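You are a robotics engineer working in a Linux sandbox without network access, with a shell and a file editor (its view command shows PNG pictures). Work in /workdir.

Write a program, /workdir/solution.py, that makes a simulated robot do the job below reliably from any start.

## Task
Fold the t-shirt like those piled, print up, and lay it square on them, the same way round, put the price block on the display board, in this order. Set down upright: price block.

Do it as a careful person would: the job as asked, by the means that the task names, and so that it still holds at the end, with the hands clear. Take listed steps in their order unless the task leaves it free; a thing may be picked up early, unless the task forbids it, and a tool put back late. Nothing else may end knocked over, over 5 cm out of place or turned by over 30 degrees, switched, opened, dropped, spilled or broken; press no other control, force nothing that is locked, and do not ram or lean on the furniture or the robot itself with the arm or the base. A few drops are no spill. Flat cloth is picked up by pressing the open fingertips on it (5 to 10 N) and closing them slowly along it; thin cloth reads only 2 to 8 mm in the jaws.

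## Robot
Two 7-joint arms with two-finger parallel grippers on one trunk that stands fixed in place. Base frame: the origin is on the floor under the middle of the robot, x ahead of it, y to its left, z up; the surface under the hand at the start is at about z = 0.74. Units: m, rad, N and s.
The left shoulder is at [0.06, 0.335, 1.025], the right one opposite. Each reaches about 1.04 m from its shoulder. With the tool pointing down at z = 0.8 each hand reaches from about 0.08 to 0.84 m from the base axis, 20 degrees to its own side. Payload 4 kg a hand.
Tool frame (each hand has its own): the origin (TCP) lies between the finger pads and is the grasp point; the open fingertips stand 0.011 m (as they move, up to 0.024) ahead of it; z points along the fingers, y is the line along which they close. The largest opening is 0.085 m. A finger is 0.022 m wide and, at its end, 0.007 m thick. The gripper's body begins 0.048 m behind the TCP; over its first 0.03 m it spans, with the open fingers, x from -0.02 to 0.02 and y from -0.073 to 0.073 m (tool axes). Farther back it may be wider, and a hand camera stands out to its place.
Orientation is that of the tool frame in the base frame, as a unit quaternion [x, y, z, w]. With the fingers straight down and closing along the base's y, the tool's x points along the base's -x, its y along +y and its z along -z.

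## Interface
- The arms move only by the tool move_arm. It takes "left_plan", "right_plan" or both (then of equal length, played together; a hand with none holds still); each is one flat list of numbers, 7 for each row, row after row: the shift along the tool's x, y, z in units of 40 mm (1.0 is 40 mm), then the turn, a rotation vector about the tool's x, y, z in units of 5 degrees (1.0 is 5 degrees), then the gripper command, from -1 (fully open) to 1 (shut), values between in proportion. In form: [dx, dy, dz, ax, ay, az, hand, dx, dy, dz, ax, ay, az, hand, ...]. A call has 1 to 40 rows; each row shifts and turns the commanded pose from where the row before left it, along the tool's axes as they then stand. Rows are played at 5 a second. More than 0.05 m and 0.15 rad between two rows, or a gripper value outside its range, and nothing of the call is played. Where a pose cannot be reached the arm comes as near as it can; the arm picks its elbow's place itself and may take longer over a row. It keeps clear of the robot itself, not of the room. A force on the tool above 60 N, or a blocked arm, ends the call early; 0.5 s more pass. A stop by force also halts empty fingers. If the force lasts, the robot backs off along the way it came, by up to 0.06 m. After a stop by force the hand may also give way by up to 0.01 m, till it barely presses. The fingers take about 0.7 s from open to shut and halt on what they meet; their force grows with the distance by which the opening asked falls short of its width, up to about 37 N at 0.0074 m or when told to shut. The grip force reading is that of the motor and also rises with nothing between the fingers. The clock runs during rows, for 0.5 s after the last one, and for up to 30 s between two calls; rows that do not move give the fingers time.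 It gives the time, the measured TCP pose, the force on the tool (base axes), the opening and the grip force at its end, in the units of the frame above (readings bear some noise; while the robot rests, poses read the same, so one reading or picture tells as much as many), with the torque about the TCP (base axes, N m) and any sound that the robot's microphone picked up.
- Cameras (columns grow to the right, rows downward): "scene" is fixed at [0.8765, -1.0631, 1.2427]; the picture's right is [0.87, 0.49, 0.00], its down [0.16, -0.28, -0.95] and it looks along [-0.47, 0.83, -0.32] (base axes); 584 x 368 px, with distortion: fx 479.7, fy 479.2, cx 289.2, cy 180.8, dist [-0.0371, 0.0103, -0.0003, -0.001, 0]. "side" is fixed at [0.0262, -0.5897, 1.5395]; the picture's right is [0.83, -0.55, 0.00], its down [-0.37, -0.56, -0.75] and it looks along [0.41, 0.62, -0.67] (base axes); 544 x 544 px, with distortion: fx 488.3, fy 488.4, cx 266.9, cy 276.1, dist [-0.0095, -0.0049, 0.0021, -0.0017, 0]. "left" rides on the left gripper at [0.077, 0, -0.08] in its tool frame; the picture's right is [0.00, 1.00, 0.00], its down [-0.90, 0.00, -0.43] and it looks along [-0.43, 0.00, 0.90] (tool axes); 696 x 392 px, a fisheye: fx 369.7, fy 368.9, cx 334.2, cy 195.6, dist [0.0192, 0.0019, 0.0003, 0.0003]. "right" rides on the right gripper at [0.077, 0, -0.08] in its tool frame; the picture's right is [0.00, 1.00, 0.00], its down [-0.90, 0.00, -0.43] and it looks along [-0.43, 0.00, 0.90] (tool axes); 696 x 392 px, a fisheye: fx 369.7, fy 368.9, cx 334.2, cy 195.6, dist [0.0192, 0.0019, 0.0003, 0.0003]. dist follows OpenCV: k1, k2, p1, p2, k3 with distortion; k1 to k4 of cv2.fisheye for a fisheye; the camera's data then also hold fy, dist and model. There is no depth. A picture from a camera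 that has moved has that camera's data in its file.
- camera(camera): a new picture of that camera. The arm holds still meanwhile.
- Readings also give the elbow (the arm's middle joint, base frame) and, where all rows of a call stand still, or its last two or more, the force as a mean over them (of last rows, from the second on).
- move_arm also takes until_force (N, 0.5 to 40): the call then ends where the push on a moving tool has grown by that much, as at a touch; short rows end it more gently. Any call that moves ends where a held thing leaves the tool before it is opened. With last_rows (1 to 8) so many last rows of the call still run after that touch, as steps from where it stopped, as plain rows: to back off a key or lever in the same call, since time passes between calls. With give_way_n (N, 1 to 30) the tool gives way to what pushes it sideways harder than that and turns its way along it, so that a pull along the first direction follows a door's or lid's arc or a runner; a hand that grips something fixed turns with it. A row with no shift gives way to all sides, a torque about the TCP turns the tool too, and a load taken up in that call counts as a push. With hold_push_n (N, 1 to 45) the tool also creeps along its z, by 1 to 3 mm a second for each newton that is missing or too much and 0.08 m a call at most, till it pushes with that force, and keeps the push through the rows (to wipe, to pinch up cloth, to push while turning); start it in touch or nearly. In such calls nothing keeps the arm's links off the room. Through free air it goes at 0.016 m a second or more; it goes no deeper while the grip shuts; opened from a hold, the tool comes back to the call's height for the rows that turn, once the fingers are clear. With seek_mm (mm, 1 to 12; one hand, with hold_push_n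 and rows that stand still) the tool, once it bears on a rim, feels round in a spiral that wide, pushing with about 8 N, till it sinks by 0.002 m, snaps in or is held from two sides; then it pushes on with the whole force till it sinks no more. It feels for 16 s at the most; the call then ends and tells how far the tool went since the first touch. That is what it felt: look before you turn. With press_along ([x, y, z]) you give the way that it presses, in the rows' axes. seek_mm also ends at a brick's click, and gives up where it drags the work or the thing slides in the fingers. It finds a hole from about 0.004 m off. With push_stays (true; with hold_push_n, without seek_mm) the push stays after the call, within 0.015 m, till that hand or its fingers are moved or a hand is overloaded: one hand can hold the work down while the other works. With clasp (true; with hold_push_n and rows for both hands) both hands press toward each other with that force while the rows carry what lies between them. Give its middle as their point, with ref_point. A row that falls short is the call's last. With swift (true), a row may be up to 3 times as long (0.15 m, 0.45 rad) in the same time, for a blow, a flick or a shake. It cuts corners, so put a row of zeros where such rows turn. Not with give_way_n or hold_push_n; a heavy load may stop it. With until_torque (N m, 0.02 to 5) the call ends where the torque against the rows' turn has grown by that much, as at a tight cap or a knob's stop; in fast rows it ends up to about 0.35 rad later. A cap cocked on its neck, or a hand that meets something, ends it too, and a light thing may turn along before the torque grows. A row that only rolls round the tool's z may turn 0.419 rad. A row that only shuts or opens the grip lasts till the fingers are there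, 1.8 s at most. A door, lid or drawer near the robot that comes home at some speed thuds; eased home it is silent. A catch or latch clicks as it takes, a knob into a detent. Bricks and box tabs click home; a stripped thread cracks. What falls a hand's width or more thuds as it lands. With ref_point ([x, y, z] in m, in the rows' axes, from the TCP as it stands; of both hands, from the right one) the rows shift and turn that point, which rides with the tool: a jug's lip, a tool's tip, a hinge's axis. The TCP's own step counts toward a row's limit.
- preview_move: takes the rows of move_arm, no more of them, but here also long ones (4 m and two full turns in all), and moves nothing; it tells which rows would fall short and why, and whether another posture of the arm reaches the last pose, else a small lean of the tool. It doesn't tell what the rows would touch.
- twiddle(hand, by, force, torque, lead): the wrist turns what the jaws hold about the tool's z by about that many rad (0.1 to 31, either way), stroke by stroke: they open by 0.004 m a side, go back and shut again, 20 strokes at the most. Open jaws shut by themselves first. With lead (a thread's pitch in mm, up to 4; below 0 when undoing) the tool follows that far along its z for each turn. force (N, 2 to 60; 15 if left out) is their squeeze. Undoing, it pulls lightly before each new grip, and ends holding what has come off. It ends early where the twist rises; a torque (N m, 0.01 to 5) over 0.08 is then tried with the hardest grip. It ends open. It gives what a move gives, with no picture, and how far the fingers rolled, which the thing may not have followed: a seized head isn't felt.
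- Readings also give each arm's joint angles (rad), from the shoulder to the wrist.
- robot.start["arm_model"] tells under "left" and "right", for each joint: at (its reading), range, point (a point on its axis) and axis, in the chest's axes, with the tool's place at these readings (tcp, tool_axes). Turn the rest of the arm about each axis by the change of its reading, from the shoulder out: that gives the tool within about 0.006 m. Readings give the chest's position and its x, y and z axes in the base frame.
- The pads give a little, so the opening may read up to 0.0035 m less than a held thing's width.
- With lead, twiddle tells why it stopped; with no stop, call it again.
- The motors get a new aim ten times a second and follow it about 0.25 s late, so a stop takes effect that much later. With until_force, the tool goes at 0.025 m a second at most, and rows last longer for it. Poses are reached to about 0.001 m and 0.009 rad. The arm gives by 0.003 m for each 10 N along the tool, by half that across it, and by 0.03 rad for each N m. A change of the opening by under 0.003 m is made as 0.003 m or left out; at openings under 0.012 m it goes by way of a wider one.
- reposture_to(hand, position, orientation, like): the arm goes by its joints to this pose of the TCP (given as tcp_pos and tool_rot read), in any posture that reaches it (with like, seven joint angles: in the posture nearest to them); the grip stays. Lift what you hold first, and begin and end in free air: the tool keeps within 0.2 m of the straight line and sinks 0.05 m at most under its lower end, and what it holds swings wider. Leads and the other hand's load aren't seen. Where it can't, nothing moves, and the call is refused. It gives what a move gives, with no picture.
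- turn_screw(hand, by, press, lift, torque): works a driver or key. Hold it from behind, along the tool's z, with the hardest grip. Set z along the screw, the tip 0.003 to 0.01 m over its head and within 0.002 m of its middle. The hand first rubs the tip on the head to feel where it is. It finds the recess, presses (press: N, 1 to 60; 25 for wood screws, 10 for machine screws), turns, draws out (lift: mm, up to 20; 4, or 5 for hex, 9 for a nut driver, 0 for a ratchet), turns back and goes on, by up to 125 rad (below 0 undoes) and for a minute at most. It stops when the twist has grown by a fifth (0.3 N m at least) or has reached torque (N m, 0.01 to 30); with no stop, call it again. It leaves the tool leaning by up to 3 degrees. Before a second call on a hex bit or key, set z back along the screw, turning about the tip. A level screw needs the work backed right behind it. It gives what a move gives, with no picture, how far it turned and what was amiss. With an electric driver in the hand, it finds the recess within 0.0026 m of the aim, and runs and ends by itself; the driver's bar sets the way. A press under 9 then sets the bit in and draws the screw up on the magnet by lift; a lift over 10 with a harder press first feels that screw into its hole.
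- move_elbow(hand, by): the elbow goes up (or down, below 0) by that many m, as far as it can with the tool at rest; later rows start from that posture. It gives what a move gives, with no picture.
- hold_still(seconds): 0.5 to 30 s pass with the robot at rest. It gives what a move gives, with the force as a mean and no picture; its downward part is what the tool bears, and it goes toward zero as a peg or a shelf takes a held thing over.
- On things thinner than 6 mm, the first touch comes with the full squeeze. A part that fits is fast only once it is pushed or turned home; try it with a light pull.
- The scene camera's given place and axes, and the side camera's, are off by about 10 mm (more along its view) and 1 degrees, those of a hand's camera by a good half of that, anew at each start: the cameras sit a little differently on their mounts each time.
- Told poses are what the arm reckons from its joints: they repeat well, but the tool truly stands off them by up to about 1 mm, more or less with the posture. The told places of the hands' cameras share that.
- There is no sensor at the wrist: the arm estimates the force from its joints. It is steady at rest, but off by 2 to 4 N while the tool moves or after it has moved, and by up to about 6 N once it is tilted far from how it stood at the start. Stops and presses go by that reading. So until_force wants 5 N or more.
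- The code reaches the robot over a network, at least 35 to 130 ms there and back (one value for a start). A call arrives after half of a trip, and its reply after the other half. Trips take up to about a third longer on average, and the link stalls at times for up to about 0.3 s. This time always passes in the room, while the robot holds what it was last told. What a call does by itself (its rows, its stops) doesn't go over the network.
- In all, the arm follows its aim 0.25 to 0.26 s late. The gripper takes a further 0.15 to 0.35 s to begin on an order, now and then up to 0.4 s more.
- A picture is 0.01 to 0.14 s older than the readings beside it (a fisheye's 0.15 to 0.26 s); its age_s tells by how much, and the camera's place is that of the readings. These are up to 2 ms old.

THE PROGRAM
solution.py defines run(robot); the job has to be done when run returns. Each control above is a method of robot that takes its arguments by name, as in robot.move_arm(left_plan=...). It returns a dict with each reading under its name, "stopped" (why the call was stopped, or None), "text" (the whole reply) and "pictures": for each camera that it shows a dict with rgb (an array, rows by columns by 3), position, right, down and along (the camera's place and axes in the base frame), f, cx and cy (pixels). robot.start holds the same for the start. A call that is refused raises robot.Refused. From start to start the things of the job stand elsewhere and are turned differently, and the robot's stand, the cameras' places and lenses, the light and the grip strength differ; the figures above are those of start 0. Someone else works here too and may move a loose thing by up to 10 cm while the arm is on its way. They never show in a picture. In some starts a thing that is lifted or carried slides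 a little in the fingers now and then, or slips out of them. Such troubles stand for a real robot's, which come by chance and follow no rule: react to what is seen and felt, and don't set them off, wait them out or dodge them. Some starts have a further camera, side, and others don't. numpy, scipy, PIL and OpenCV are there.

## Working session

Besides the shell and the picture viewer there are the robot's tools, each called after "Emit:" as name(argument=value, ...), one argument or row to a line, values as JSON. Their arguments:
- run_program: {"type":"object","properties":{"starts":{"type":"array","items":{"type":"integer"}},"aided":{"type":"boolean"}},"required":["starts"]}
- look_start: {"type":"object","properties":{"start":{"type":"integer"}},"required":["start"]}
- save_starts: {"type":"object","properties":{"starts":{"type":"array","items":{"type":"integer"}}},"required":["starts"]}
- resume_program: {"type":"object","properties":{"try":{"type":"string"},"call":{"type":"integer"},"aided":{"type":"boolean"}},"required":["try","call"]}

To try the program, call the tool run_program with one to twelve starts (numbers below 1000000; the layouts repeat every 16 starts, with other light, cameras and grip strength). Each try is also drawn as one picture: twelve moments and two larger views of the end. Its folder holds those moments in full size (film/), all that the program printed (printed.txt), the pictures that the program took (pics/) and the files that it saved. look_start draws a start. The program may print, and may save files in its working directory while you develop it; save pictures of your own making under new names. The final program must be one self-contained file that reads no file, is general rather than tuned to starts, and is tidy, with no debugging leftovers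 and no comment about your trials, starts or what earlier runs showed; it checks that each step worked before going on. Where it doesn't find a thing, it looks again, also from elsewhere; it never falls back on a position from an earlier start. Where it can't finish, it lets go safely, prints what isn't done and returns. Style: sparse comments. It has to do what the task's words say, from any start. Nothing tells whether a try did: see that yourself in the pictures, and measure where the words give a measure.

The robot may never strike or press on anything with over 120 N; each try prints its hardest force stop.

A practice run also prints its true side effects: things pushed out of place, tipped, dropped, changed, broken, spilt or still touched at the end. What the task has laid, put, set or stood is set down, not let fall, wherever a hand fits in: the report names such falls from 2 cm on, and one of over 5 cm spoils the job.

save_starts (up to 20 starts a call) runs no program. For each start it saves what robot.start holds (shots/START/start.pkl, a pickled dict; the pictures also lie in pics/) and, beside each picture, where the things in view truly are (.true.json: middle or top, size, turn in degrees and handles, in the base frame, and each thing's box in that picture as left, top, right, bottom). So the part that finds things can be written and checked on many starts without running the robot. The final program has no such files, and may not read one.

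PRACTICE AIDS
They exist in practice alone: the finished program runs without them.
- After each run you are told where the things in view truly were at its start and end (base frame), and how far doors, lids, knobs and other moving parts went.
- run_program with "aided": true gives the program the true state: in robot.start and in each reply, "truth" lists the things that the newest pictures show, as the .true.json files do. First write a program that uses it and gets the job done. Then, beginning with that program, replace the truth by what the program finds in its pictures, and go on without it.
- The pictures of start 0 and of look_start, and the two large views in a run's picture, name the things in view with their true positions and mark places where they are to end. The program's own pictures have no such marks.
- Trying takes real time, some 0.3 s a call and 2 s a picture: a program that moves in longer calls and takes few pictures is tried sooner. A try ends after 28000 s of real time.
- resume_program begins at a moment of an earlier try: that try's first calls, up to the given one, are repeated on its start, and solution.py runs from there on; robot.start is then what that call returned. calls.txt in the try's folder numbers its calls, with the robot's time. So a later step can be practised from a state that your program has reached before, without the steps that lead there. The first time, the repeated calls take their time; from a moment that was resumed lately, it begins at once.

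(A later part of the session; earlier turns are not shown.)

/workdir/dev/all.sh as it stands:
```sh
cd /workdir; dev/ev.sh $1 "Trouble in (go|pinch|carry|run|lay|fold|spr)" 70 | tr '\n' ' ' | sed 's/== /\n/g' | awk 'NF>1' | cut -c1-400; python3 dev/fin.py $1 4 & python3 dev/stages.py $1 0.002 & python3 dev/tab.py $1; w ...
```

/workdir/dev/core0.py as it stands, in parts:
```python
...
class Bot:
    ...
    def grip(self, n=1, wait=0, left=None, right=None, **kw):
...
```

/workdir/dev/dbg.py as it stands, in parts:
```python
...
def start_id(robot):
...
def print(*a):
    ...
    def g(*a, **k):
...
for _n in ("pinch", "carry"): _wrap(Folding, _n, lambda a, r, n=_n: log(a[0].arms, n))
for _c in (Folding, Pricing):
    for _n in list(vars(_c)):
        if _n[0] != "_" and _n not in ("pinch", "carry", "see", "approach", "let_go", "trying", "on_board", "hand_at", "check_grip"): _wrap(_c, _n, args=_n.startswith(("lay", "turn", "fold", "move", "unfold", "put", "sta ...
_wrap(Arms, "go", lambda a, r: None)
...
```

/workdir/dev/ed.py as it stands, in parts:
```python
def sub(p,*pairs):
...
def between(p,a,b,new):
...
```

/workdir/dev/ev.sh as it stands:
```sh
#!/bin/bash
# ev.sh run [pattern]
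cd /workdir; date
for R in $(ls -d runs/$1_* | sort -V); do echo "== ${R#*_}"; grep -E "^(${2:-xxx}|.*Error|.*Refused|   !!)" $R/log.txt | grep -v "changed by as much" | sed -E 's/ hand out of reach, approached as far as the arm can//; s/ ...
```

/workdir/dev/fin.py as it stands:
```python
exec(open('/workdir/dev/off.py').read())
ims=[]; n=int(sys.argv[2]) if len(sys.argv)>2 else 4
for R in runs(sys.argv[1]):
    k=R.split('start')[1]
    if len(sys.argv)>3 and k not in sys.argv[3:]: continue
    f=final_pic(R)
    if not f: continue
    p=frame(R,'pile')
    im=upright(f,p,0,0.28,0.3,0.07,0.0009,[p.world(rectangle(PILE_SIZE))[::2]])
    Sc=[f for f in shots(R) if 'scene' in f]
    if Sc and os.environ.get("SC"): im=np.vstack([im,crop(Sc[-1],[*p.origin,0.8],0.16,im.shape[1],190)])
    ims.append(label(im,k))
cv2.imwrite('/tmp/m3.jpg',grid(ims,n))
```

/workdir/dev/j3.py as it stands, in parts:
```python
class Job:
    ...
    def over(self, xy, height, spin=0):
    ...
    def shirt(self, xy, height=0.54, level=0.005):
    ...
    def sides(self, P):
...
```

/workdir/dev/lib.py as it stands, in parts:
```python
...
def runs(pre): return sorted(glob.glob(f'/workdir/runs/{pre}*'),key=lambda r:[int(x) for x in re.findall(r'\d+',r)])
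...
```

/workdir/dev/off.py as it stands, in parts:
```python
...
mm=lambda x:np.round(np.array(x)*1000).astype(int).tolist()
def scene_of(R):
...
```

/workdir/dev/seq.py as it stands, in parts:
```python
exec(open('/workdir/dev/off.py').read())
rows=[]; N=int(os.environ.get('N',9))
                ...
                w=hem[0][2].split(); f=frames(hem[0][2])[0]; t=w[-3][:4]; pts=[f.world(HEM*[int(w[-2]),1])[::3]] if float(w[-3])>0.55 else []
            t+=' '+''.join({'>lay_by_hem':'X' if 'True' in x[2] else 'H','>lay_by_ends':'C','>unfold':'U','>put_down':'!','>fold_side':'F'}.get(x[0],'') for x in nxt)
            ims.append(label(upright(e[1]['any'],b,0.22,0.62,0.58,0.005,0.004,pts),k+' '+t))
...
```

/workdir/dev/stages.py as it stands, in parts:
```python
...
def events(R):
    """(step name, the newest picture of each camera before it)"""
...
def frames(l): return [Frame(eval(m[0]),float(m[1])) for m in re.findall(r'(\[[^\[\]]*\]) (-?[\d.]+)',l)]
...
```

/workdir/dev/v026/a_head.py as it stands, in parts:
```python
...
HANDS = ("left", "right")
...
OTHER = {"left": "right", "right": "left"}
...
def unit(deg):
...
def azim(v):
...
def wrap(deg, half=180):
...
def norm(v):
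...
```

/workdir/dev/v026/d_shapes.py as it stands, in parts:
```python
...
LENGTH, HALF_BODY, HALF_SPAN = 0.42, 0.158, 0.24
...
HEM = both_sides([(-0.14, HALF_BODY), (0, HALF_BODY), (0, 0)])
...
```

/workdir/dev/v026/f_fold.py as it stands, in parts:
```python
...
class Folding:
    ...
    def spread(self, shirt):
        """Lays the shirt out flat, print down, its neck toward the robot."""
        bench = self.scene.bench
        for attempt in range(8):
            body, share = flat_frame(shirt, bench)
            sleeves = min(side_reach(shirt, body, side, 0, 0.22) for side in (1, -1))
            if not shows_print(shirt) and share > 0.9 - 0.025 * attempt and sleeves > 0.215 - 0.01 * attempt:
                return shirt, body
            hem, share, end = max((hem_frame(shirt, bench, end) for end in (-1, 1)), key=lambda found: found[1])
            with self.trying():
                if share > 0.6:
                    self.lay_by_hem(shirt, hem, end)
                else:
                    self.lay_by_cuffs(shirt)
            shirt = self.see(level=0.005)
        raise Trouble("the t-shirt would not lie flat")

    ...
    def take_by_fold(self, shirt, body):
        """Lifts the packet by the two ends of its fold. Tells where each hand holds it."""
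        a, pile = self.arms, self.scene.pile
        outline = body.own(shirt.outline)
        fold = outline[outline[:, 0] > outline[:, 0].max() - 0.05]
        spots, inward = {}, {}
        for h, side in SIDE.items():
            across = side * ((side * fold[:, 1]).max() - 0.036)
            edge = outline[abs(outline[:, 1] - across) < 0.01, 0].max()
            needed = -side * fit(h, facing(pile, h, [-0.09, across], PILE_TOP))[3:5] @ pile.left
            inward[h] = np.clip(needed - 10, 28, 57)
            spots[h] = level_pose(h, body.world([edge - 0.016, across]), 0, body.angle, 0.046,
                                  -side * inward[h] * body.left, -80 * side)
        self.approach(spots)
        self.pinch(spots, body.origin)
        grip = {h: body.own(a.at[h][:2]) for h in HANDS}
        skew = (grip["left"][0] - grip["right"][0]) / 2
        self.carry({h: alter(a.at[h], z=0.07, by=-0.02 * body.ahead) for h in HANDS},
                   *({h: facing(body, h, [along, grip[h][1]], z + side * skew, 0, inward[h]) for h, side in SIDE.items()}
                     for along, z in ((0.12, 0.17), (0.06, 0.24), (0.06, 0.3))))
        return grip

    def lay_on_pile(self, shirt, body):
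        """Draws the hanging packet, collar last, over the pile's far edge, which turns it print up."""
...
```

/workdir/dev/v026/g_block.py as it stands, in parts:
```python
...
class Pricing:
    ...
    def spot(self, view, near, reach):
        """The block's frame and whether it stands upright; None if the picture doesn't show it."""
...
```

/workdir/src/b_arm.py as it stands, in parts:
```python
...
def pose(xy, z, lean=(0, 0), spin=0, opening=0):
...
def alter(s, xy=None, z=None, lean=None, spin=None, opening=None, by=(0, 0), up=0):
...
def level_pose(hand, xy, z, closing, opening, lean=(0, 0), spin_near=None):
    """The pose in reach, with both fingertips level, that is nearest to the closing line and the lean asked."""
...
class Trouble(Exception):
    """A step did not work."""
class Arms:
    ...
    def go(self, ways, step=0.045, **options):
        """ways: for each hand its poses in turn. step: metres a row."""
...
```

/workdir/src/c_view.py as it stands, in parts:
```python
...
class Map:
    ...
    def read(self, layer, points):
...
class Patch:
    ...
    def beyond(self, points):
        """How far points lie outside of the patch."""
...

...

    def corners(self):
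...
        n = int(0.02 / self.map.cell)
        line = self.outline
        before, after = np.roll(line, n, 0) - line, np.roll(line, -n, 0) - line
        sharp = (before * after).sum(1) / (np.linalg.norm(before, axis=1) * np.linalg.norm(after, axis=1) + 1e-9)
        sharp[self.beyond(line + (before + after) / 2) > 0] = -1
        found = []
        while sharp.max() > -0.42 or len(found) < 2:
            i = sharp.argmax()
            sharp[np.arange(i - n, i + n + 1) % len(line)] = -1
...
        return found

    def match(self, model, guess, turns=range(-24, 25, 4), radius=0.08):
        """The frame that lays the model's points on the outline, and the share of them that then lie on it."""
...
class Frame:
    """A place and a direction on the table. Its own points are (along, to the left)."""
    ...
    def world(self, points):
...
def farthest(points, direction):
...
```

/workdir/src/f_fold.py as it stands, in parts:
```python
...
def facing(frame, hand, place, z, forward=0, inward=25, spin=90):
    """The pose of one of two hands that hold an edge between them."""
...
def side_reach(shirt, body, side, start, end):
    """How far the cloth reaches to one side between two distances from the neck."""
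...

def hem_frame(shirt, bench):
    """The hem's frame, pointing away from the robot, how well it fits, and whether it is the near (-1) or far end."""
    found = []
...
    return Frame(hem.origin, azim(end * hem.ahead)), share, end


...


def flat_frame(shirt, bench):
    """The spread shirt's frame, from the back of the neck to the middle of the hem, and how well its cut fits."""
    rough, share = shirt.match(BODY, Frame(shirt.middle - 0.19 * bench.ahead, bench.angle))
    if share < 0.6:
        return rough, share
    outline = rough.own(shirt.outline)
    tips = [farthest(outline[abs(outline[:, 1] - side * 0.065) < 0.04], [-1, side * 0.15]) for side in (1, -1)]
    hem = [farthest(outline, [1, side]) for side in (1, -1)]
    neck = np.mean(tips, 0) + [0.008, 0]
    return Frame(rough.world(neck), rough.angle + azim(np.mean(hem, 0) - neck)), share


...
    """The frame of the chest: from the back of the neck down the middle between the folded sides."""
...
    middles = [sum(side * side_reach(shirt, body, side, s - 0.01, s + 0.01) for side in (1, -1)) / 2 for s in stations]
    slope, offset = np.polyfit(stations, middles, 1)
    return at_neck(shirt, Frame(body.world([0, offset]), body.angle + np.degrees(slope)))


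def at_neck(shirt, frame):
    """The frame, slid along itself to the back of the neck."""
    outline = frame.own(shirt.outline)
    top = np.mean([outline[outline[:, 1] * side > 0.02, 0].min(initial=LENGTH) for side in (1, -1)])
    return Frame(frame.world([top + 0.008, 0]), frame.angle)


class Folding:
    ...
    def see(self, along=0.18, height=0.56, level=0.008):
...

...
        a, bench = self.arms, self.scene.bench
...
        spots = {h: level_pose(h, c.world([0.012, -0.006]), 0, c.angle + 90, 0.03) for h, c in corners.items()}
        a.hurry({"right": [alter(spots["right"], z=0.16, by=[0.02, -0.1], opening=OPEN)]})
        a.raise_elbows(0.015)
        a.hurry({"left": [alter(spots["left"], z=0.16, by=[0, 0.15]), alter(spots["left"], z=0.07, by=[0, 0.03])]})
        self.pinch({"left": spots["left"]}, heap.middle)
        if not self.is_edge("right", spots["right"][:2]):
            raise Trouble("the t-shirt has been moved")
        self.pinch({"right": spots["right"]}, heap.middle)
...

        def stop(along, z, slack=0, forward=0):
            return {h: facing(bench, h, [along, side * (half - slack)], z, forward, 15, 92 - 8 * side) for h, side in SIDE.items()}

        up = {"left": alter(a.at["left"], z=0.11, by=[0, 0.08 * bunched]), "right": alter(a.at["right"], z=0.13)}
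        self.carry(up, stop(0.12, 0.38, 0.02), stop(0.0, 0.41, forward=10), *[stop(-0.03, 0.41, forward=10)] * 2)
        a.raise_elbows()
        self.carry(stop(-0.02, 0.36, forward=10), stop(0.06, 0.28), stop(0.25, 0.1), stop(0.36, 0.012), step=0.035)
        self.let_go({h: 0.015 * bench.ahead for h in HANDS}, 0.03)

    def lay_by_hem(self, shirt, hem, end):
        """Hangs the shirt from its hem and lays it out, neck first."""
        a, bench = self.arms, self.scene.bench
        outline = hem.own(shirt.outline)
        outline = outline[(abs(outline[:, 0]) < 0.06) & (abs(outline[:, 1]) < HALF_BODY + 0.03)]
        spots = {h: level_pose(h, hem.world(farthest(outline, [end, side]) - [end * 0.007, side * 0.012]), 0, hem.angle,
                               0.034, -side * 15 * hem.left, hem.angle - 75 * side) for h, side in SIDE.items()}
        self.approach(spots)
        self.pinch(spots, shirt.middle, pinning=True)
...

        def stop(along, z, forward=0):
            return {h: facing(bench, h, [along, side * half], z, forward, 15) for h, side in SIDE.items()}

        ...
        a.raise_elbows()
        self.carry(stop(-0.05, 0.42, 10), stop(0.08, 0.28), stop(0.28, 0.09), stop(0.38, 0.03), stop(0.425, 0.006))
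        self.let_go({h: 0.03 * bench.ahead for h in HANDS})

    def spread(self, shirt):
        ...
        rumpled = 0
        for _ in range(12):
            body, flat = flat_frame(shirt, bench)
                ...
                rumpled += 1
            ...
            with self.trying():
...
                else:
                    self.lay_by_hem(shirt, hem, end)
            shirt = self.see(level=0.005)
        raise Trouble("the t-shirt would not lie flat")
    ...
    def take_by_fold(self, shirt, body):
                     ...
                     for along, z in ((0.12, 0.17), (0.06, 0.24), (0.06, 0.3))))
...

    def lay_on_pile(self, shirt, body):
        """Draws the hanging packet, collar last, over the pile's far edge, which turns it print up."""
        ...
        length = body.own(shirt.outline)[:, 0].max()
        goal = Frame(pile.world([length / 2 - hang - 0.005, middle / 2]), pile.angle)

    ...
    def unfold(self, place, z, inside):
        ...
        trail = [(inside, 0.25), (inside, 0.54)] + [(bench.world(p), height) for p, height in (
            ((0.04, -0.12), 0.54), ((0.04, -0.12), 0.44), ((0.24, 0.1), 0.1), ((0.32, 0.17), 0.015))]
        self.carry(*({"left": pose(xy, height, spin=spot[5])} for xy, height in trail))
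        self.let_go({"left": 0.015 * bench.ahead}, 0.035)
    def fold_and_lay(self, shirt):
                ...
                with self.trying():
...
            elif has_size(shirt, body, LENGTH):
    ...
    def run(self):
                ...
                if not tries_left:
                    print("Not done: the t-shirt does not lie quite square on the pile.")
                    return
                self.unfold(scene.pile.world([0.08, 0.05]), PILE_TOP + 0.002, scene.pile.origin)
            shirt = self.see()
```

```bash
cd /workdir && cat > /tmp/e.py <<'E'
import sys; sys.path.insert(0,'dev')
from ed import *
sub('src/c_view.py',
('''    def corners(self):
        """The outline's square corners, as frames that point from the tip along one of its edges."""
''','''    def tip(self, near):
        """The frame at the outline's nearest point that runs on along it, with the patch on its right."""
        line, n = self.outline, int(0.02 / self.map.cell)
        i = np.linalg.norm(line - near, axis=1).argmin()
        return Frame(line[i], azim(line[i - n] - line[i - n // 4]))

    def corners(self):
        """The outline's square corners."""
'''),
('found.append(Frame(line[i], azim(line[i - n] - line[i - n // 4])))','found.append(line[i])'))
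p='src/f_fold.py'
between(p,'def hem_frame(','def flat_frame','''def hem_frame(shirt, bench):
    """The hem's frame, pointing away from the robot, how well it fits, and whether it is the near (-1) or far end."""
    found = []
    for turn in (0, 90, 180, 270):
        hem, share = shirt.match(HEM, Frame(shirt.middle, bench.angle + turn), range(-44, 45, 4), 0.3)
        gaps = np.mean(shirt.beyond(hem.world(HEM * 0.87 - [0.02, 0])) > 0)
        extra = np.mean(shirt.beyond(hem.world(HEM * [0.7, 1.15] + [0.02, 0])) < 0)
        found.append((hem, share - gaps / 2 - 2 * extra))
    hem, share = max(found, key=lambda f: f[1])
    end = 1 if hem.ahead @ unit(bench.angle + 20) > 0 else -1
    return Frame(hem.origin, azim(end * hem.ahead)), share, end


def two_ends(shirt, bench):
    """Two places to hang a crumpled shirt from, and how far apart to hold them."""
    outline = shirt.outline
    if np.ptp(outline, axis=0).max() < 0.3:
        return max(combinations(shirt.corners(), 2), key=lambda c: norm(c[0] - c[1])), 2 * HALF_SPAN
    near = farthest(outline, -bench.ahead)
    apart = np.linalg.norm(outline - near, axis=1)
    return (near, outline[apart.argmax()]), min(apart.max(), 2 * HALF_SPAN)


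''')
between(p,'def strip_frame(','def at_neck(','''def strip_frame(shirt, body, start=0.06, end=0.23):
    """The frame of the chest: from the back of the neck down the middle between the folded sides."""
    stations = np.arange(start, end, 0.02)
    middles = [sum(side * side_reach(shirt, body, side, s - 0.01, s + 0.01) for side in (1, -1)) / 2 for s in stations]
    slope, offset = np.polyfit(stations, middles, 1)
    return at_neck(shirt, Frame(body.world([0, offset]), body.angle + np.degrees(slope)))


''')
between(p,'    def lay_by_corners(','        spots = {h: level_pose(h, c.world','''    def lay_by_ends(self, heap, ends, apart):
        """Hangs the shirt from two places on its outline, held that far apart, and lays it out away from the robot."""
        a, bench = self.arms, self.scene.bench
        corners = dict(zip(HANDS, map(heap.tip, sorted(ends, key=lambda p: p @ unit(bench.angle - 80)))))
''')
sub(p,('''        apart = norm(corners["left"].origin - corners["right"].origin)
        bunched = apart < 0.3
        half = min(HALF_SPAN if bunched else apart / 2, HALF_SPAN) - 0.015
''','''        half = apart / 2 - 0.015
        bunched = norm(ends[0] - ends[1]) < apart - 0.1
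'''),
('def lay_by_hem(self, shirt, hem, end, crosswise):','def lay_by_hem(self, shirt, hem, end):'),
('and lays it out, neck first, along the bench or across it.','and lays it out, neck first.'),
('''        track, spin = (Frame(bench.world([0.27, -0.22]), bench.angle + 105), 50) if crosswise else (bench, 90)
''',''),
('facing(track, h, [along, side * half], z, forward, 15, spin)','facing(bench, h, [along, side * half], z, forward, 15)'),
('0.03 * track.ahead','0.03 * bench.ahead'),
('''                if share > 0.6:
                    # Laid crosswise, it is next taken with the hands swapped, which turns it over.
                    self.lay_by_hem(shirt, hem, end, crosswise=flat > 0.7 and face_up and end > 0)
                else:
                    self.lay_by_corners(shirt)
''','''                if share < 0.55:
                    self.lay_by_ends(shirt, *two_ends(shirt, bench))
                elif flat > 0.7 and face_up and end > 0:
                    # Laid by its left side, it is next taken with the hands swapped, which turns it over.
                    ends = [farthest(shirt.outline, unit(body.angle + turn)) for turn in (105, 35)]
                    self.lay_by_ends(shirt, ends, norm(ends[0] - ends[1]))
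                else:
                    self.lay_by_hem(shirt, hem, end)
'''),
('((0.24, 0.14), 0.1), ((0.32, 0.22), 0.015))]','((0.24, 0.1), 0.1), ((0.32, 0.17), 0.015))]'),
('((0.02, -0.1), 0.54), ((0.02, -0.1), 0.44)','((0.04, -0.12), 0.54), ((0.04, -0.12), 0.44)'),
('alter(spot, xy, height, opening=0)','pose(xy, height, spin=spot[5])'),
('return self.lay_on_pile(shirt, body)','return self.lay_on_pile(shirt, strip_frame(shirt, body, 0.04, 0.19))'),
('''        return grip

''','''        # The collar swings toward a hand that leans farther than the other.
        return {h: grip[h] - [0.0002 * (inward[h] - inward[OTHER[h]]), 0] for h in HANDS}

'''),
('''                    raise Trouble("the t-shirt does not lie square on the pile")
''','''                    print("Not done: the t-shirt does not lie quite square on the pile.")
                    return
'''))
sub('dev/seq.py',("'>lay_by_corners'","'>lay_by_ends'"))
E
python3 /tmp/e.py; cp dev/var.py dev/var_redo.py; : > dev/var.py; dev/build.sh; python3 dev/fake.py 33 | grep -vE '^(carry|pinch|   pic|shirt)' | head -30 | cut -c1-120
cat > /tmp/t.py <<'E'
exec(open('/workdir/dev/off.py').read())
from multiprocessing import Pool
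def one(R):
  try:
    cv2.setNumThreads(1)
    E=events(R); sc=scene_of(R); out=[]
    for e in E:
        if e[0]=='>lay_by_hem':
            sh=see(sc,e[1]['any']); h=frames(e[2])[0]; g,s,end=hem_frame(sh,sc.bench)
            out.append(('H',R[-11:],round(s,2),mm(norm(h.origin-g.origin)),round(wrap(g.angle-h.angle))))
        if e[0]=='>lay_by_cuffs':
            sh=see(sc,e[1]['any'],0.004); out.append(('C',R[-11:],round(hem_frame(sh,sc.bench)[1],2),mm(np.ptp(sh.outline,axis=0).max()),round(flat_frame(sh,sc.bench)[1],2)))
    return out
  except Exception as x: return [('E',R[-11:],repr(x))]
A=sum(Pool(6).map(one,sum((runs(a) for a in('020','021','022','023','024','025','026')),[])),[])
H=[a for a in A if a[0]=='H']; C=[a for a in A if a[0]=='C']
print(len(H),[a for a in H if a[3]>5 or abs(a[4])>3 or a[2]<0.8]); print(len(C),np.max([a[2:] for a in C],0)); print([a for a in A if a[0]=='E'][:3])
E
python3 /tmp/t.py
```

```text
33    pic 3 left truth [[0.561, -0.434, 0.741], [0.633, -0.441, 0.741], [0.666, -0.553, 0.741], [0.602, -0.359, 0.741]] 
board [0.642, 0.114] 1.5 pile [0.677, 0.116] 0.0
bench [0.417, -0.339] 13.0
>fold_and_lay #7  
flat_frame [0.546, -0.482] -4.4 0.144 #7
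hem_frame [0.717, -0.528] -10.5 0.319 1 #7
>lay_by_ends #7   [0.744, -0.375] [0.537, -0.516] 0.48
is_edge True #11
flat_frame [0.5, -0.362] 25.5 0.483 #20
hem_frame [0.472, -0.279] -0.4 1.0 -1 #20
>lay_by_hem #20   [0.472, -0.279] -0.4 -1
flat_frame [0.48, -0.277] -0.6 0.961 #30
hem_frame [0.897, -0.282] -0.4 1.0 1 #30
>lay_by_hem #30   [0.897, -0.282] -0.4 1
flat_frame [0.48, -0.278] -0.5 1.0 #40
spread  [0.48, -0.278] -0.5 #40
>fold_side #40  right  [0.48, -0.278] -0.5
>turn_in #40  right  [0.48, -0.278] -0.5 0.38 0.15 0.386 0.03 90 0.008 0.9
>turn_in #48  right  [0.476, -0.28] -0.0 0.38 0.15 0.386 0.03 90 0.008 0.9
fold_side  [0.476, -0.28] -0.0 #56
>fold_side #56  left  [0.476, -0.28] -0.0
>turn_in #56  left  [0.476, -0.28] -0.0 0.38 0.148 0.386 0.03 90 0.008 0.9
>turn_in #64  left  [0.476, -0.28] -0.0 0.38 0.148 0.386 0.03 90 0.008 0.9
fold_side  [0.476, -0.28] -0.0 #72
strip_frame [0.481, -0.279] -0.4 #72
>fold_in_half #72   [0.481, -0.279] -0.4
board [0.643, 0.114] 1.6 pile [0.677, 0.114] 2.7
strip_frame [0.481, -0.28] -0.7 #84
>lay_on_pile #84   [0.481, -0.28] -0.7
take_by_fold {'left': array([0.18985683, 0.05911893]), 'right': array([ 0.18987743, -0.05840442])} #87
84 [('H', '020_start44', np.float64(0.78), 2, 0)]
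80 [1.80e-01 2.48e+02 1.40e-01]
[('E', '020_start46', "Trouble('the t-shirt is not to be seen')"), ('E', '021_start46', "Trouble('the t-shirt is not to be seen')")]
```

Emit:
run_program(
  starts=[84,85,86,87,88,89,91,92,93,94,96,98],
)

```text
start 84: the program ran to its end; ended at 224 s after 93 calls; force stops 0; side effects: none; picture: runs/029_start84/film.png
truly, at the start (base frame, m): yellow t-shirt middle [0.443, -0.579, 0.772], its own corners (two of the hem, then the upper outer ends) [[0.364, -0.569, 0.741], [0.437, -0.575, 0.741], [0.473, -0.685, 0.741], [0.403, -0.493, 0.741]], the middle of its top edge [0.521, -0.617, 0.745], 21% lying open; price block middle [0.411, 0.31, 0.758], turned -92.0 degrees; display board top [0.377, 0.084, 0.752], turned -88.0 degrees; folded yellow t-shirt middle [0.54, 0.087, 0.783], turned -88.0 degrees; folded yellow t-shirt middle [0.543, 0.09, 0.762], turned -89.0 degrees; display board middle [0.507, 0.088, 0.746], turned -88.0 degrees
truly, at the end (base frame, m): yellow t-shirt middle [0.527, 0.077, 0.807], its own corners (two of the hem, then the upper outer ends) [[0.623, 0.131, 0.802], [0.619, 0.016, 0.797], [0.581, 0.126, 0.815], [0.574, 0.047, 0.815]], the middle of its top edge [0.643, 0.091, 0.795], 28% lying open; price block middle [0.375, 0.083, 0.77], turned -88.0 degrees; display board top [0.377, 0.084, 0.752], turned -88.0 degrees; folded yellow t-shirt middle [0.54, 0.087, 0.783], turned -88.0 degrees; display board middle [0.507, 0.088, 0.746], turned -88.0 degrees; folded yellow t-shirt middle [0.543, 0.09, 0.762], turned -89.0 degrees

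start 85: the program ran to its end; ended at 195 s after 85 calls; force stops 0; side effects: none; picture: runs/029_start85/film.png
truly, at the start (base frame, m): yellow t-shirt middle [0.505, -0.269, 0.772], its own corners (two of the hem, then the upper outer ends) [[0.426, -0.275, 0.741], [0.498, -0.265, 0.741], [0.557, -0.366, 0.741], [0.447, -0.193, 0.741]], the middle of its top edge [0.589, -0.289, 0.745], 21% lying open; price block middle [0.473, 0.503, 0.758], turned -101.0 degrees; display board top [0.426, 0.291, 0.752], turned -88.0 degrees; folded yellow t-shirt middle [0.589, 0.295, 0.783], turned -87.0 degrees; display board middle [0.556, 0.296, 0.746], turned -88.0 degrees; folded yellow t-shirt middle [0.592, 0.298, 0.762], turned -88.0 degrees
truly, at the end (base frame, m): yellow t-shirt middle [0.578, 0.292, 0.808], its own corners (two of the hem, then the upper outer ends) [[0.654, 0.346, 0.798], [0.653, 0.268, 0.804], [0.621, 0.331, 0.818], [0.634, 0.271, 0.815]], the middle of its top edge [0.707, 0.301, 0.795], 29% lying open; price block middle [0.428, 0.289, 0.77], turned -88.0 degrees; display board top [0.426, 0.291, 0.752], turned -88.0 degrees; folded yellow t-shirt middle [0.589, 0.295, 0.783], turned -87.0 degrees; display board middle [0.556, 0.296, 0.746], turned -88.0 degrees; folded yellow t-shirt middle [0.592, 0.299, 0.762], turned -88.0 degrees

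start 86: the program ran to its end; ended at 185 s after 81 calls; force stops 0; side effects: none; picture: runs/029_start86/film.png
truly, at the start (base frame, m): yellow t-shirt middle [0.707, -0.388, 0.772], its own corners (two of the hem, then the upper outer ends) [[0.63, -0.367, 0.741], [0.701, -0.383, 0.741], [0.722, -0.497, 0.741], [0.679, -0.298, 0.741]], the middle of its top edge [0.779, -0.436, 0.745], 20% lying open; price block middle [0.599, 0.504, 0.758], turned -114.0 degrees; display board top [0.57, 0.258, 0.752], turned -95.0 degrees; folded yellow t-shirt middle [0.732, 0.241, 0.783], turned -95.0 degrees; display board middle [0.699, 0.246, 0.746], turned -95.0 degrees
truly, at the end (base frame, m): yellow t-shirt middle [0.722, 0.246, 0.807], its own corners (two of the hem, then the upper outer ends) [[0.826, 0.309, 0.795], [0.818, 0.197, 0.804], [0.76, 0.27, 0.802], [0.771, 0.2, 0.807]], the middle of its top edge [0.837, 0.23, 0.795], 27% lying open; price block middle [0.567, 0.26, 0.77], turned -95.0 degrees; display board top [0.57, 0.258, 0.752], turned -95.0 degrees; folded yellow t-shirt middle [0.732, 0.241, 0.783], turned -95.0 degrees; display board middle [0.699, 0.246, 0.746], turned -95.0 degrees; folded yellow t-shirt middle [0.735, 0.243, 0.762], turned -96.0 degrees

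start 87: the program ran to its end; ended at 214 s after 88 calls; force stops 0; side effects: none; picture: runs/029_start87/film.png
truly, at the start (base frame, m): yellow t-shirt middle [0.389, -0.446, 0.772], its own corners (two of the hem, then the upper outer ends) [[0.313, -0.467, 0.741], [0.382, -0.444, 0.741], [0.458, -0.532, 0.741], [0.32, -0.382, 0.741]], the middle of its top edge [0.476, -0.451, 0.745], 21% lying open; price block middle [0.358, 0.454, 0.758], turned -83.0 degrees; display board top [0.311, 0.197, 0.752], turned -93.0 degrees; folded yellow t-shirt middle [0.474, 0.187, 0.783], turned -92.0 degrees; folded yellow t-shirt middle [0.477, 0.19, 0.762], turned -94.0 degrees; display board middle [0.441, 0.191, 0.746], turned -93.0 degrees
truly, at the end (base frame, m): yellow t-shirt middle [0.463, 0.19, 0.806], its own corners (two of the hem, then the upper outer ends) [[0.55, 0.207, 0.795], [0.555, 0.144, 0.797], [0.498, 0.229, 0.818], [0.501, 0.148, 0.812]], the middle of its top edge [0.581, 0.177, 0.795], 26% lying open; price block middle [0.312, 0.197, 0.77], turned -93.0 degrees; display board top [0.311, 0.197, 0.752], turned -93.0 degrees; folded yellow t-shirt middle [0.474, 0.187, 0.783], turned -92.0 degrees; display board middle [0.441, 0.191, 0.746], turned -93.0 degrees; folded yellow t-shirt middle [0.477, 0.19, 0.762], turned -94.0 degrees

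start 88: the program ran to its end; ended at 215 s after 89 calls; force stops 0; side effects: none; picture: runs/029_start88/film.png
truly, at the start (base frame, m): yellow t-shirt middle [0.563, -0.428, 0.772], its own corners (two of the hem, then the upper outer ends) [[0.484, -0.43, 0.741], [0.557, -0.425, 0.741], [0.609, -0.529, 0.741], [0.511, -0.35, 0.741]], the middle of its top edge [0.647, -0.454, 0.745], 20% lying open; price block middle [0.456, 0.411, 0.758], turned -96.0 degrees; display board top [0.423, 0.177, 0.752], turned -83.0 degrees; folded yellow t-shirt middle [0.585, 0.196, 0.783], turned -82.0 degrees; folded yellow t-shirt middle [0.587, 0.2, 0.762], turned -83.0 degrees; display board middle [0.552, 0.194, 0.746], turned -83.0 degrees
truly, at the end (base frame, m): yellow t-shirt middle [0.58, 0.198, 0.807], its own corners (two of the hem, then the upper outer ends) [[0.653, 0.248, 0.802], [0.67, 0.172, 0.797], [0.619, 0.244, 0.811], [0.648, 0.169, 0.81]], the middle of its top edge [0.704, 0.215, 0.792], 28% lying open; price block middle [0.426, 0.178, 0.77], turned -82.0 degrees; display board top [0.423, 0.177, 0.752], turned -83.0 degrees; folded yellow t-shirt middle [0.585, 0.196, 0.783], turned -82.0 degrees; display board middle [0.552, 0.194, 0.746], turned -83.0 degrees; folded yellow t-shirt middle [0.587, 0.2, 0.762], turned -83.0 degrees

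start 89: the program ran to its end; ended at 191 s after 81 calls; force stops 0; side effects: none; picture: runs/029_start89/film.png
truly, at the start (base frame, m): yellow t-shirt middle [0.601, -0.461, 0.772], its own corners (two of the hem, then the upper outer ends) [[0.522, -0.471, 0.741], [0.594, -0.458, 0.741], [0.656, -0.556, 0.741], [0.541, -0.388, 0.741]], the middle of its top edge [0.686, -0.479, 0.745], 20% lying open; price block middle [0.585, 0.46, 0.758], turned -72.0 degrees; display board top [0.532, 0.229, 0.752], turned -103.0 degrees; folded yellow t-shirt middle [0.691, 0.191, 0.783], turned -102.0 degrees; display board middle [0.659, 0.2, 0.746], turned -103.0 degrees; folded yellow t-shirt middle [0.694, 0.193, 0.762], turned -103.0 degrees
truly, at the end (base frame, m): yellow t-shirt middle [0.675, 0.196, 0.809], its own corners (two of the hem, then the upper outer ends) [[0.801, 0.227, 0.804], [0.762, 0.143, 0.804], [0.723, 0.226, 0.808], [0.701, 0.133, 0.806]], the middle of its top edge [0.783, 0.171, 0.795], 25% lying open; price block middle [0.531, 0.23, 0.77], turned -103.0 degrees; display board top [0.532, 0.229, 0.752], turned -103.0 degrees; folded yellow t-shirt middle [0.691, 0.191, 0.783], turned -102.0 degrees; display board middle [0.659, 0.2, 0.746], turned -103.0 degrees; folded yellow t-shirt middle [0.694, 0.193, 0.762], turned -103.0 degrees

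start 91: the program ran to its end; ended at 208 s after 85 calls; force stops 0; side effects: none; picture: runs/029_start91/film.png
truly, at the start (base frame, m): yellow t-shirt middle [0.592, -0.377, 0.772], its own corners (two of the hem, then the upper outer ends) [[0.514, -0.393, 0.741], [0.584, -0.375, 0.741], [0.655, -0.467, 0.741], [0.526, -0.309, 0.741]], the middle of its top edge [0.678, -0.387, 0.745], 21% lying open; price block middle [0.478, 0.461, 0.758], turned -99.0 degrees; display board top [0.424, 0.271, 0.752], turned -99.0 degrees; folded yellow t-shirt middle [0.585, 0.242, 0.783], turned -99.0 degrees; folded yellow t-shirt middle [0.588, 0.245, 0.762], turned -100.0 degrees; display board middle [0.553, 0.25, 0.746], turned -99.0 degrees
truly, at the end (base frame, m): yellow t-shirt middle [0.575, 0.241, 0.806], its own corners (two of the hem, then the upper outer ends) [[0.673, 0.271, 0.8], [0.656, 0.184, 0.799], [0.617, 0.261, 0.804], [0.615, 0.195, 0.803]], the middle of its top edge [0.69, 0.225, 0.795], 28% lying open; price block middle [0.424, 0.266, 0.77], turned -99.0 degrees; display board top [0.424, 0.271, 0.752], turned -99.0 degrees; folded yellow t-shirt middle [0.585, 0.242, 0.783], turned -99.0 degrees; display board middle [0.553, 0.25, 0.746], turned -99.0 degrees; folded yellow t-shirt middle [0.588, 0.245, 0.762], turned -100.0 degrees

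start 92: the program ran to its end; ended at 197 s after 83 calls; force stops 0; side effects: none; picture: runs/029_start92/film.png
truly, at the start (base frame, m): yellow t-shirt middle [0.678, -0.338, 0.772], its own corners (two of the hem, then the upper outer ends) [[0.599, -0.327, 0.741], [0.672, -0.333, 0.741], [0.707, -0.444, 0.741], [0.639, -0.252, 0.741]], the middle of its top edge [0.756, -0.377, 0.745], 21% lying open; price block middle [0.587, 0.545, 0.758], turned -91.0 degrees; display board top [0.509, 0.3, 0.752], turned -93.0 degrees; folded yellow t-shirt middle [0.672, 0.289, 0.783], turned -92.0 degrees; display board middle [0.639, 0.293, 0.746], turned -93.0 degrees; folded yellow t-shirt middle [0.675, 0.292, 0.762], turned -94.0 degrees
truly, at the end (base frame, m): yellow t-shirt middle [0.663, 0.287, 0.806], its own corners (two of the hem, then the upper outer ends) [[0.743, 0.35, 0.801], [0.741, 0.241, 0.797], [0.712, 0.314, 0.819], [0.712, 0.239, 0.812]], the middle of its top edge [0.791, 0.287, 0.794], 31% lying open; price block middle [0.509, 0.301, 0.77], turned -93.0 degrees; display board top [0.509, 0.3, 0.752], turned -93.0 degrees; folded yellow t-shirt middle [0.672, 0.289, 0.783], turned -92.0 degrees; display board middle [0.639, 0.293, 0.746], turned -93.0 degrees; folded yellow t-shirt middle [0.675, 0.292, 0.762], turned -94.0 degrees

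start 93: the program ran to its end; ended at 214 s after 83 calls; force stops 0; side effects: none; picture: runs/029_start93/film.png
truly, at the start (base frame, m): yellow t-shirt middle [0.645, -0.473, 0.772], its own corners (two of the hem, then the upper outer ends) [[0.57, -0.448, 0.741], [0.64, -0.468, 0.741], [0.655, -0.583, 0.741], [0.623, -0.382, 0.741]], the middle of its top edge [0.715, -0.526, 0.745], 20% lying open; price block middle [0.534, 0.4, 0.758], turned -64.0 degrees; display board top [0.452, 0.149, 0.752], turned -85.0 degrees; folded yellow t-shirt middle [0.616, 0.161, 0.783], turned -84.0 degrees; display board middle [0.582, 0.161, 0.746], turned -85.0 degrees; folded yellow t-shirt middle [0.618, 0.165, 0.762], turned -86.0 degrees
truly, at the end (base frame, m): yellow t-shirt middle [0.597, 0.161, 0.807], its own corners (two of the hem, then the upper outer ends) [[0.687, 0.192, 0.796], [0.691, 0.13, 0.809], [0.64, 0.195, 0.818], [0.614, 0.119, 0.811]], the middle of its top edge [0.713, 0.166, 0.795], 26% lying open; price block middle [0.446, 0.15, 0.77], turned -85.0 degrees; display board top [0.452, 0.149, 0.752], turned -85.0 degrees; folded yellow t-shirt middle [0.615, 0.161, 0.783], turned -84.0 degrees; display board middle [0.582, 0.161, 0.746], turned -85.0 degrees; folded yellow t-shirt middle [0.618, 0.164, 0.762], turned -86.0 degrees

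start 94: the program ran to its end; ended at 210 s after 83 calls; force stops 0; side effects: none; picture: runs/029_start94/film.png
truly, at the start (base frame, m): yellow t-shirt middle [0.518, 0.024, 0.772], its own corners (two of the hem, then the upper outer ends) [[0.447, -0.013, 0.741], [0.51, 0.024, 0.741], [0.603, -0.046, 0.741], [0.436, 0.071, 0.741]], the middle of its top edge [0.604, 0.037, 0.745], 20% lying open; price block middle [0.414, 0.911, 0.758], turned -81.0 degrees; display board top [0.381, 0.712, 0.752], turned -105.0 degrees; folded yellow t-shirt middle [0.539, 0.667, 0.783], turned -105.0 degrees; folded yellow t-shirt middle [0.542, 0.669, 0.762], turned -106.0 degrees; display board middle [0.507, 0.678, 0.746], turned -105.0 degrees
truly, at the end (base frame, m): yellow t-shirt middle [0.517, 0.664, 0.808], its own corners (two of the hem, then the upper outer ends) [[0.62, 0.701, 0.797], [0.586, 0.604, 0.799], [0.563, 0.688, 0.811], [0.557, 0.606, 0.806]], the middle of its top edge [0.635, 0.637, 0.795], 27% lying open; price block middle [0.379, 0.718, 0.77], turned -105.0 degrees; display board top [0.381, 0.712, 0.752], turned -105.0 degrees; folded yellow t-shirt middle [0.538, 0.667, 0.783], turned -105.0 degrees; display board middle [0.507, 0.678, 0.746], turned -105.0 degrees; folded yellow t-shirt middle [0.542, 0.669, 0.762], turned -106.0 degrees

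start 96: the program ran to its end; ended at 208 s after 85 calls; force stops 0; side effects: none; picture: runs/029_start96/film.png
truly, at the start (base frame, m): yellow t-shirt middle [0.53, -0.367, 0.772], its own corners (two of the hem, then the upper outer ends) [[0.456, -0.396, 0.741], [0.523, -0.366, 0.741], [0.608, -0.445, 0.741], [0.454, -0.311, 0.741]], the middle of its top edge [0.617, -0.363, 0.745], 20% lying open; price block middle [0.403, 0.467, 0.758], turned -84.0 degrees; display board top [0.376, 0.209, 0.752], turned -74.0 degrees; folded yellow t-shirt middle [0.534, 0.253, 0.783], turned -73.0 degrees; folded yellow t-shirt middle [0.536, 0.256, 0.762], turned -74.0 degrees; display board middle [0.501, 0.245, 0.746], turned -74.0 degrees
truly, at the end (base frame, m): yellow t-shirt middle [0.523, 0.248, 0.807], its own corners (two of the hem, then the upper outer ends) [[0.597, 0.315, 0.801], [0.624, 0.23, 0.802], [0.549, 0.287, 0.81], [0.571, 0.224, 0.809]], the middle of its top edge [0.635, 0.289, 0.795], 28% lying open; price block middle [0.377, 0.208, 0.77], turned -74.0 degrees; display board top [0.376, 0.209, 0.752], turned -74.0 degrees; folded yellow t-shirt middle [0.534, 0.253, 0.783], turned -73.0 degrees; display board middle [0.501, 0.245, 0.746], turned -74.0 degrees; folded yellow t-shirt middle [0.535, 0.256, 0.762], turned -74.0 degrees

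start 98: the program ran to its end; ended at 193 s after 80 calls; force stops 0; side effects: none; picture: runs/029_start98/film.png
truly, at the start (base frame, m): yellow t-shirt middle [0.652, -0.438, 0.772], its own corners (two of the hem, then the upper outer ends) [[0.573, -0.447, 0.741], [0.645, -0.435, 0.741], [0.707, -0.534, 0.741], [0.592, -0.365, 0.741]], the middle of its top edge [0.737, -0.456, 0.745], 21% lying open; price block middle [0.511, 0.403, 0.758], turned -84.0 degrees; display board top [0.46, 0.152, 0.752], turned -87.0 degrees; folded yellow t-shirt middle [0.624, 0.158, 0.783], turned -86.0 degrees; folded yellow t-shirt middle [0.626, 0.161, 0.762], turned -88.0 degrees; display board middle [0.59, 0.158, 0.746], turned -87.0 degrees
truly, at the end (base frame, m): yellow t-shirt middle [0.616, 0.161, 0.806], its own corners (two of the hem, then the upper outer ends) [[0.707, 0.219, 0.803], [0.708, 0.103, 0.801], [0.66, 0.214, 0.809], [0.666, 0.099, 0.812]], the middle of its top edge [0.734, 0.167, 0.795], 28% lying open; price block middle [0.46, 0.152, 0.77], turned -87.0 degrees; display board top [0.46, 0.152, 0.752], turned -87.0 degrees; folded yellow t-shirt middle [0.624, 0.158, 0.783], turned -86.0 degrees; display board middle [0.59, 0.158, 0.746], turned -87.0 degrees; folded yellow t-shirt middle [0.626, 0.161, 0.762], turned -88.0 degrees
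```

```bash
cd /workdir && mkdir -p dev/v029 && cp src/*.py dev/v029/; SC=1 dev/all.sh 029
```

```text
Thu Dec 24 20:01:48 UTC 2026 
84 h1t4 hemW 167 L [206,205] W [190,183] w 8.4/6.9 8.0/6.0 col [116,21] [120,11] [104,1] box [-122,-105] [111,86] [233,191] 0.88 [T]
85 h1t4 hemW 162 L [207,212] W [173,187] w 7.6/6.9 6.9/5.9 col [133,-6] [114,13] box [-120,-90] [122,98] [242,188] 0.91 [T]
86 h1t4 hemW 164 L [204,196] W [182,181] w 6.9/7.6 6.4/5.6 col [113,4] [106,2] box [-114,-89] [115,106] [230,194] 0.88 [T]
87 h1t4 hemW 147 L [203,205] W [178,172] w 6.3/5.9 5.9/5.6 col [116,-3] [108,-3] box [-119,-90] [115,94] [234,184] 0.88 [T]
88 h1t4 hemW 152 L [211,219] W [169,175] w 6.6/7.4 6.2/6.2 col [131,-20] [125,5] [117,9] box [-118,-89] [123,99] [240,188] 0.88 [T]
89 h1t4 hemW 150 L [201,208] W [175,168] w 6.8/9.1 6.5/7.6 col [114,2] [98,2] box [-128,-85] [103,92] [231,177] 0.88 [T]
91 h1t4 hemW 152 L [200,204] W [185,182] w 7.6/8.5 6.9/7.6 col [107,4] [104,2] box [-117,-98] [115,96] [232,193] 0.87 [T]
92 h1t4 hemW 157 L [218,210] W [182,187] w 7.3/8.1 6.5/6.7 col [120,4] [114,6] box [-120,-99] [126,101] [246,200] 0.88 [T]
93 h1t4 hemW 143 L [203,209] W [176,167] w 6.5/5.9 5.9/4.9 col [115,2] [127,3] box [-125,-91] [105,91] [230,182] 0.88 [T]
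94 h1t4 hemW 150 L [203,202] W [184,177] w 6.3/7.0 5.9/6.7 col [116,8] [99,-1] box [-127,-100] [108,89] [235,189] 0.89 [T]
96 h1t4 hemW 159 L [207,213] W [183,189] w 6.7/11.1 6.5/7.3 col [111,8] [105,13] box [-115,-93] [111,93] [226,187] 0.91 [T]
98 h1t4 hemW 148 L [204,212] W [178,177] w 4.9/7.5 4.3/5.5 col [123,4] [114,6] box [-117,-95] [116,101] [233,196] 0.86 [T]
```

View /tmp/m3.jpg

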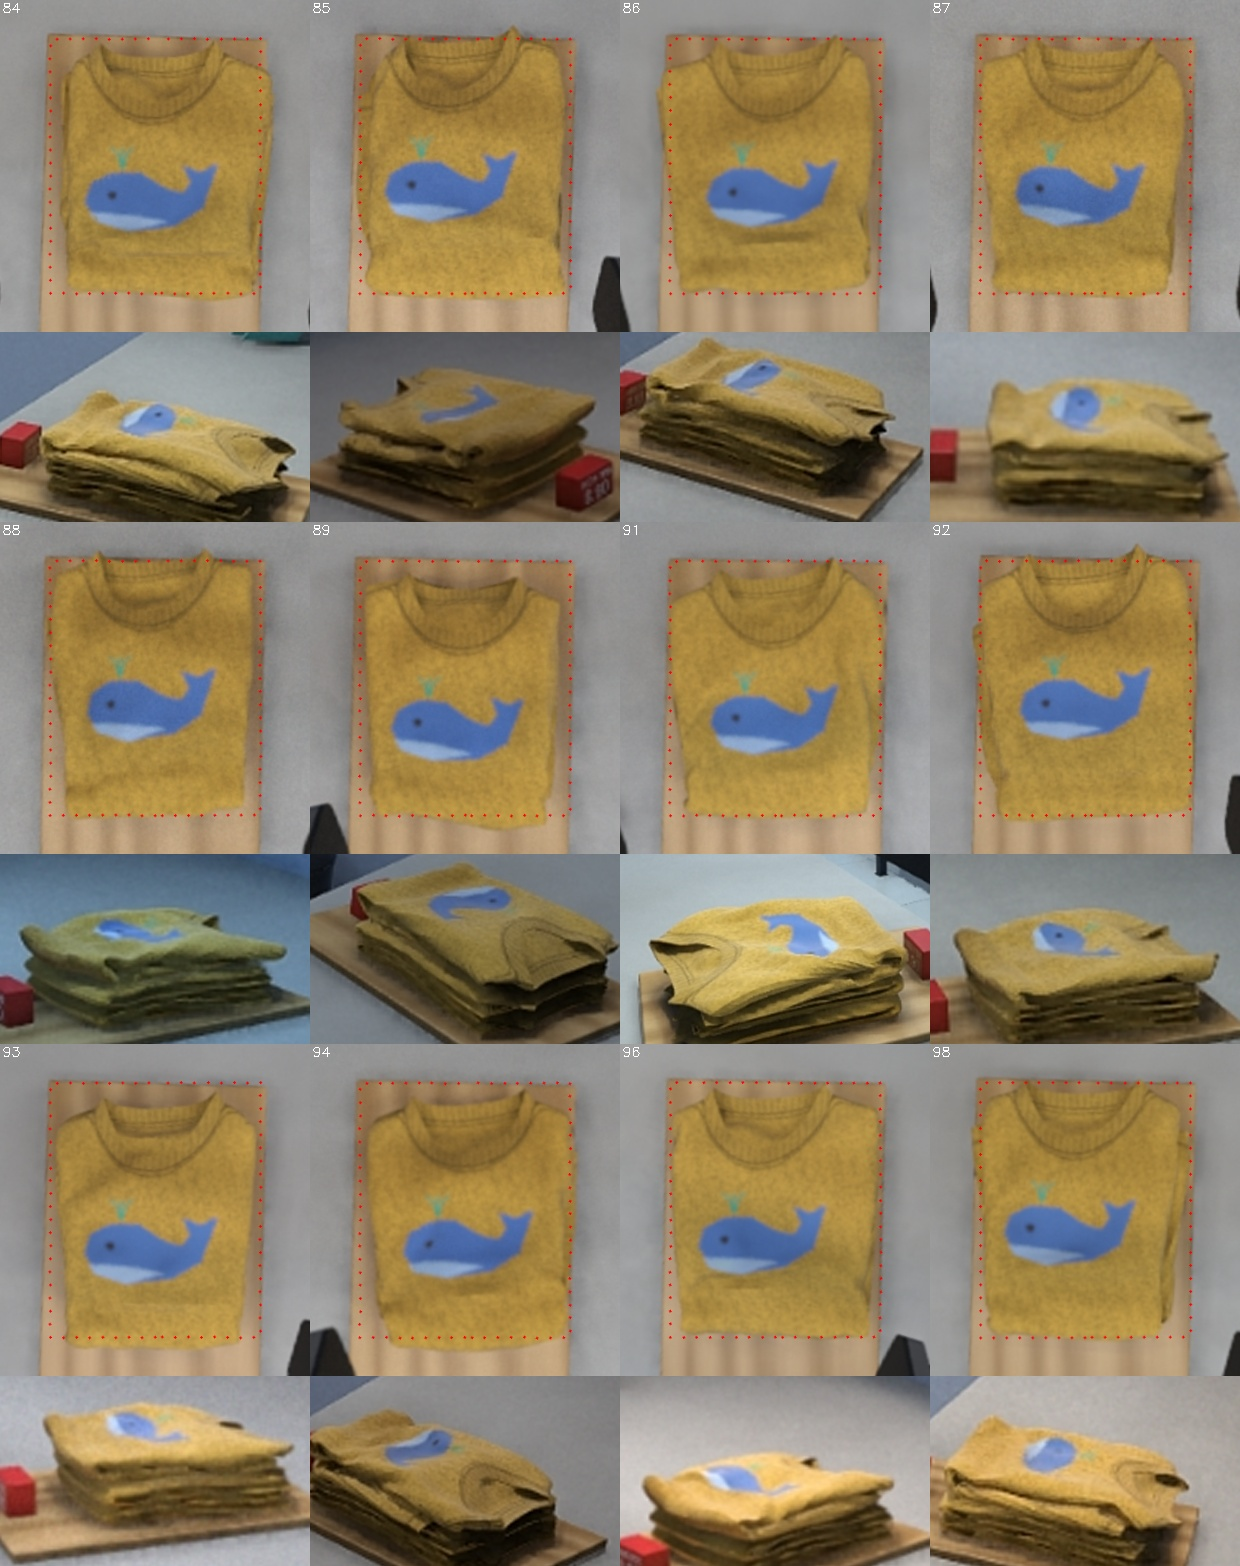

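```bash
cd /workdir && sed -i 's/hang - 0.005, middle/hang - 0.003, middle/; s/for _ in range(12):/for _ in range(8):/' src/f_fold.py && cat > dev/var.py <<'E'

import sys as _sys
_insp = Folding.inspect
def _mode(self):
    return start_id(self.scene.robot) % 4
def _inspect(self):
    r = _insp(self)
    if _mode(self) == 0 and not hasattr(self, "_once"):
        self._once = 1
        return False
    return True
Folding.inspect = _inspect
_carry = Folding.carry
def _c(self, *stops, **k):
    _carry(self, *stops, **k)
    caller = _sys._getframe(2).f_code.co_name
    if not hasattr(self, "_once") and caller == (None, "lay_by_ends", "take_by_fold", "lay_by_hem")[_mode(self)]:
        self._once = 1
        h = HANDS[start_id(self.scene.robot) // 4 % 2]
        s = self.arms.at[h]
        print(">take_back")
        self.arms.go({h: [alter(s, opening=0.04)] * 6 + [s] * 4})
        raise Trouble("forced slip")
Folding.carry = _c
class _Done(BaseException): pass
_unf = Folding.unfold
def _u(self, *a):
    self._n = getattr(self, "_n", 0) + 1
    if self._n > 1 - _mode(self) % 2: raise _Done()
    _unf(self, *a)
Folding.unfold = _u
_run0 = run
def run(robot):
    with suppress(_Done): _run0(robot)
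E
sed -i 's/^for _c in (Folding, Pricing)/for _cl in (Folding, Pricing)/; s/list(vars(_c))/list(vars(_cl))/; s/_wrap(_c, _n, args/_wrap(_cl, _n, args/' dev/dbg.py; dev/build.sh; for k in 33 34 35; do python3 dev/fake.py $k | grep -E 'take_back|END|Error|Not done' | tr '\n' ' '; echo; done
```

```text
>take_back END real 8 
>take_back END real 8 
>take_back END real 7 
```

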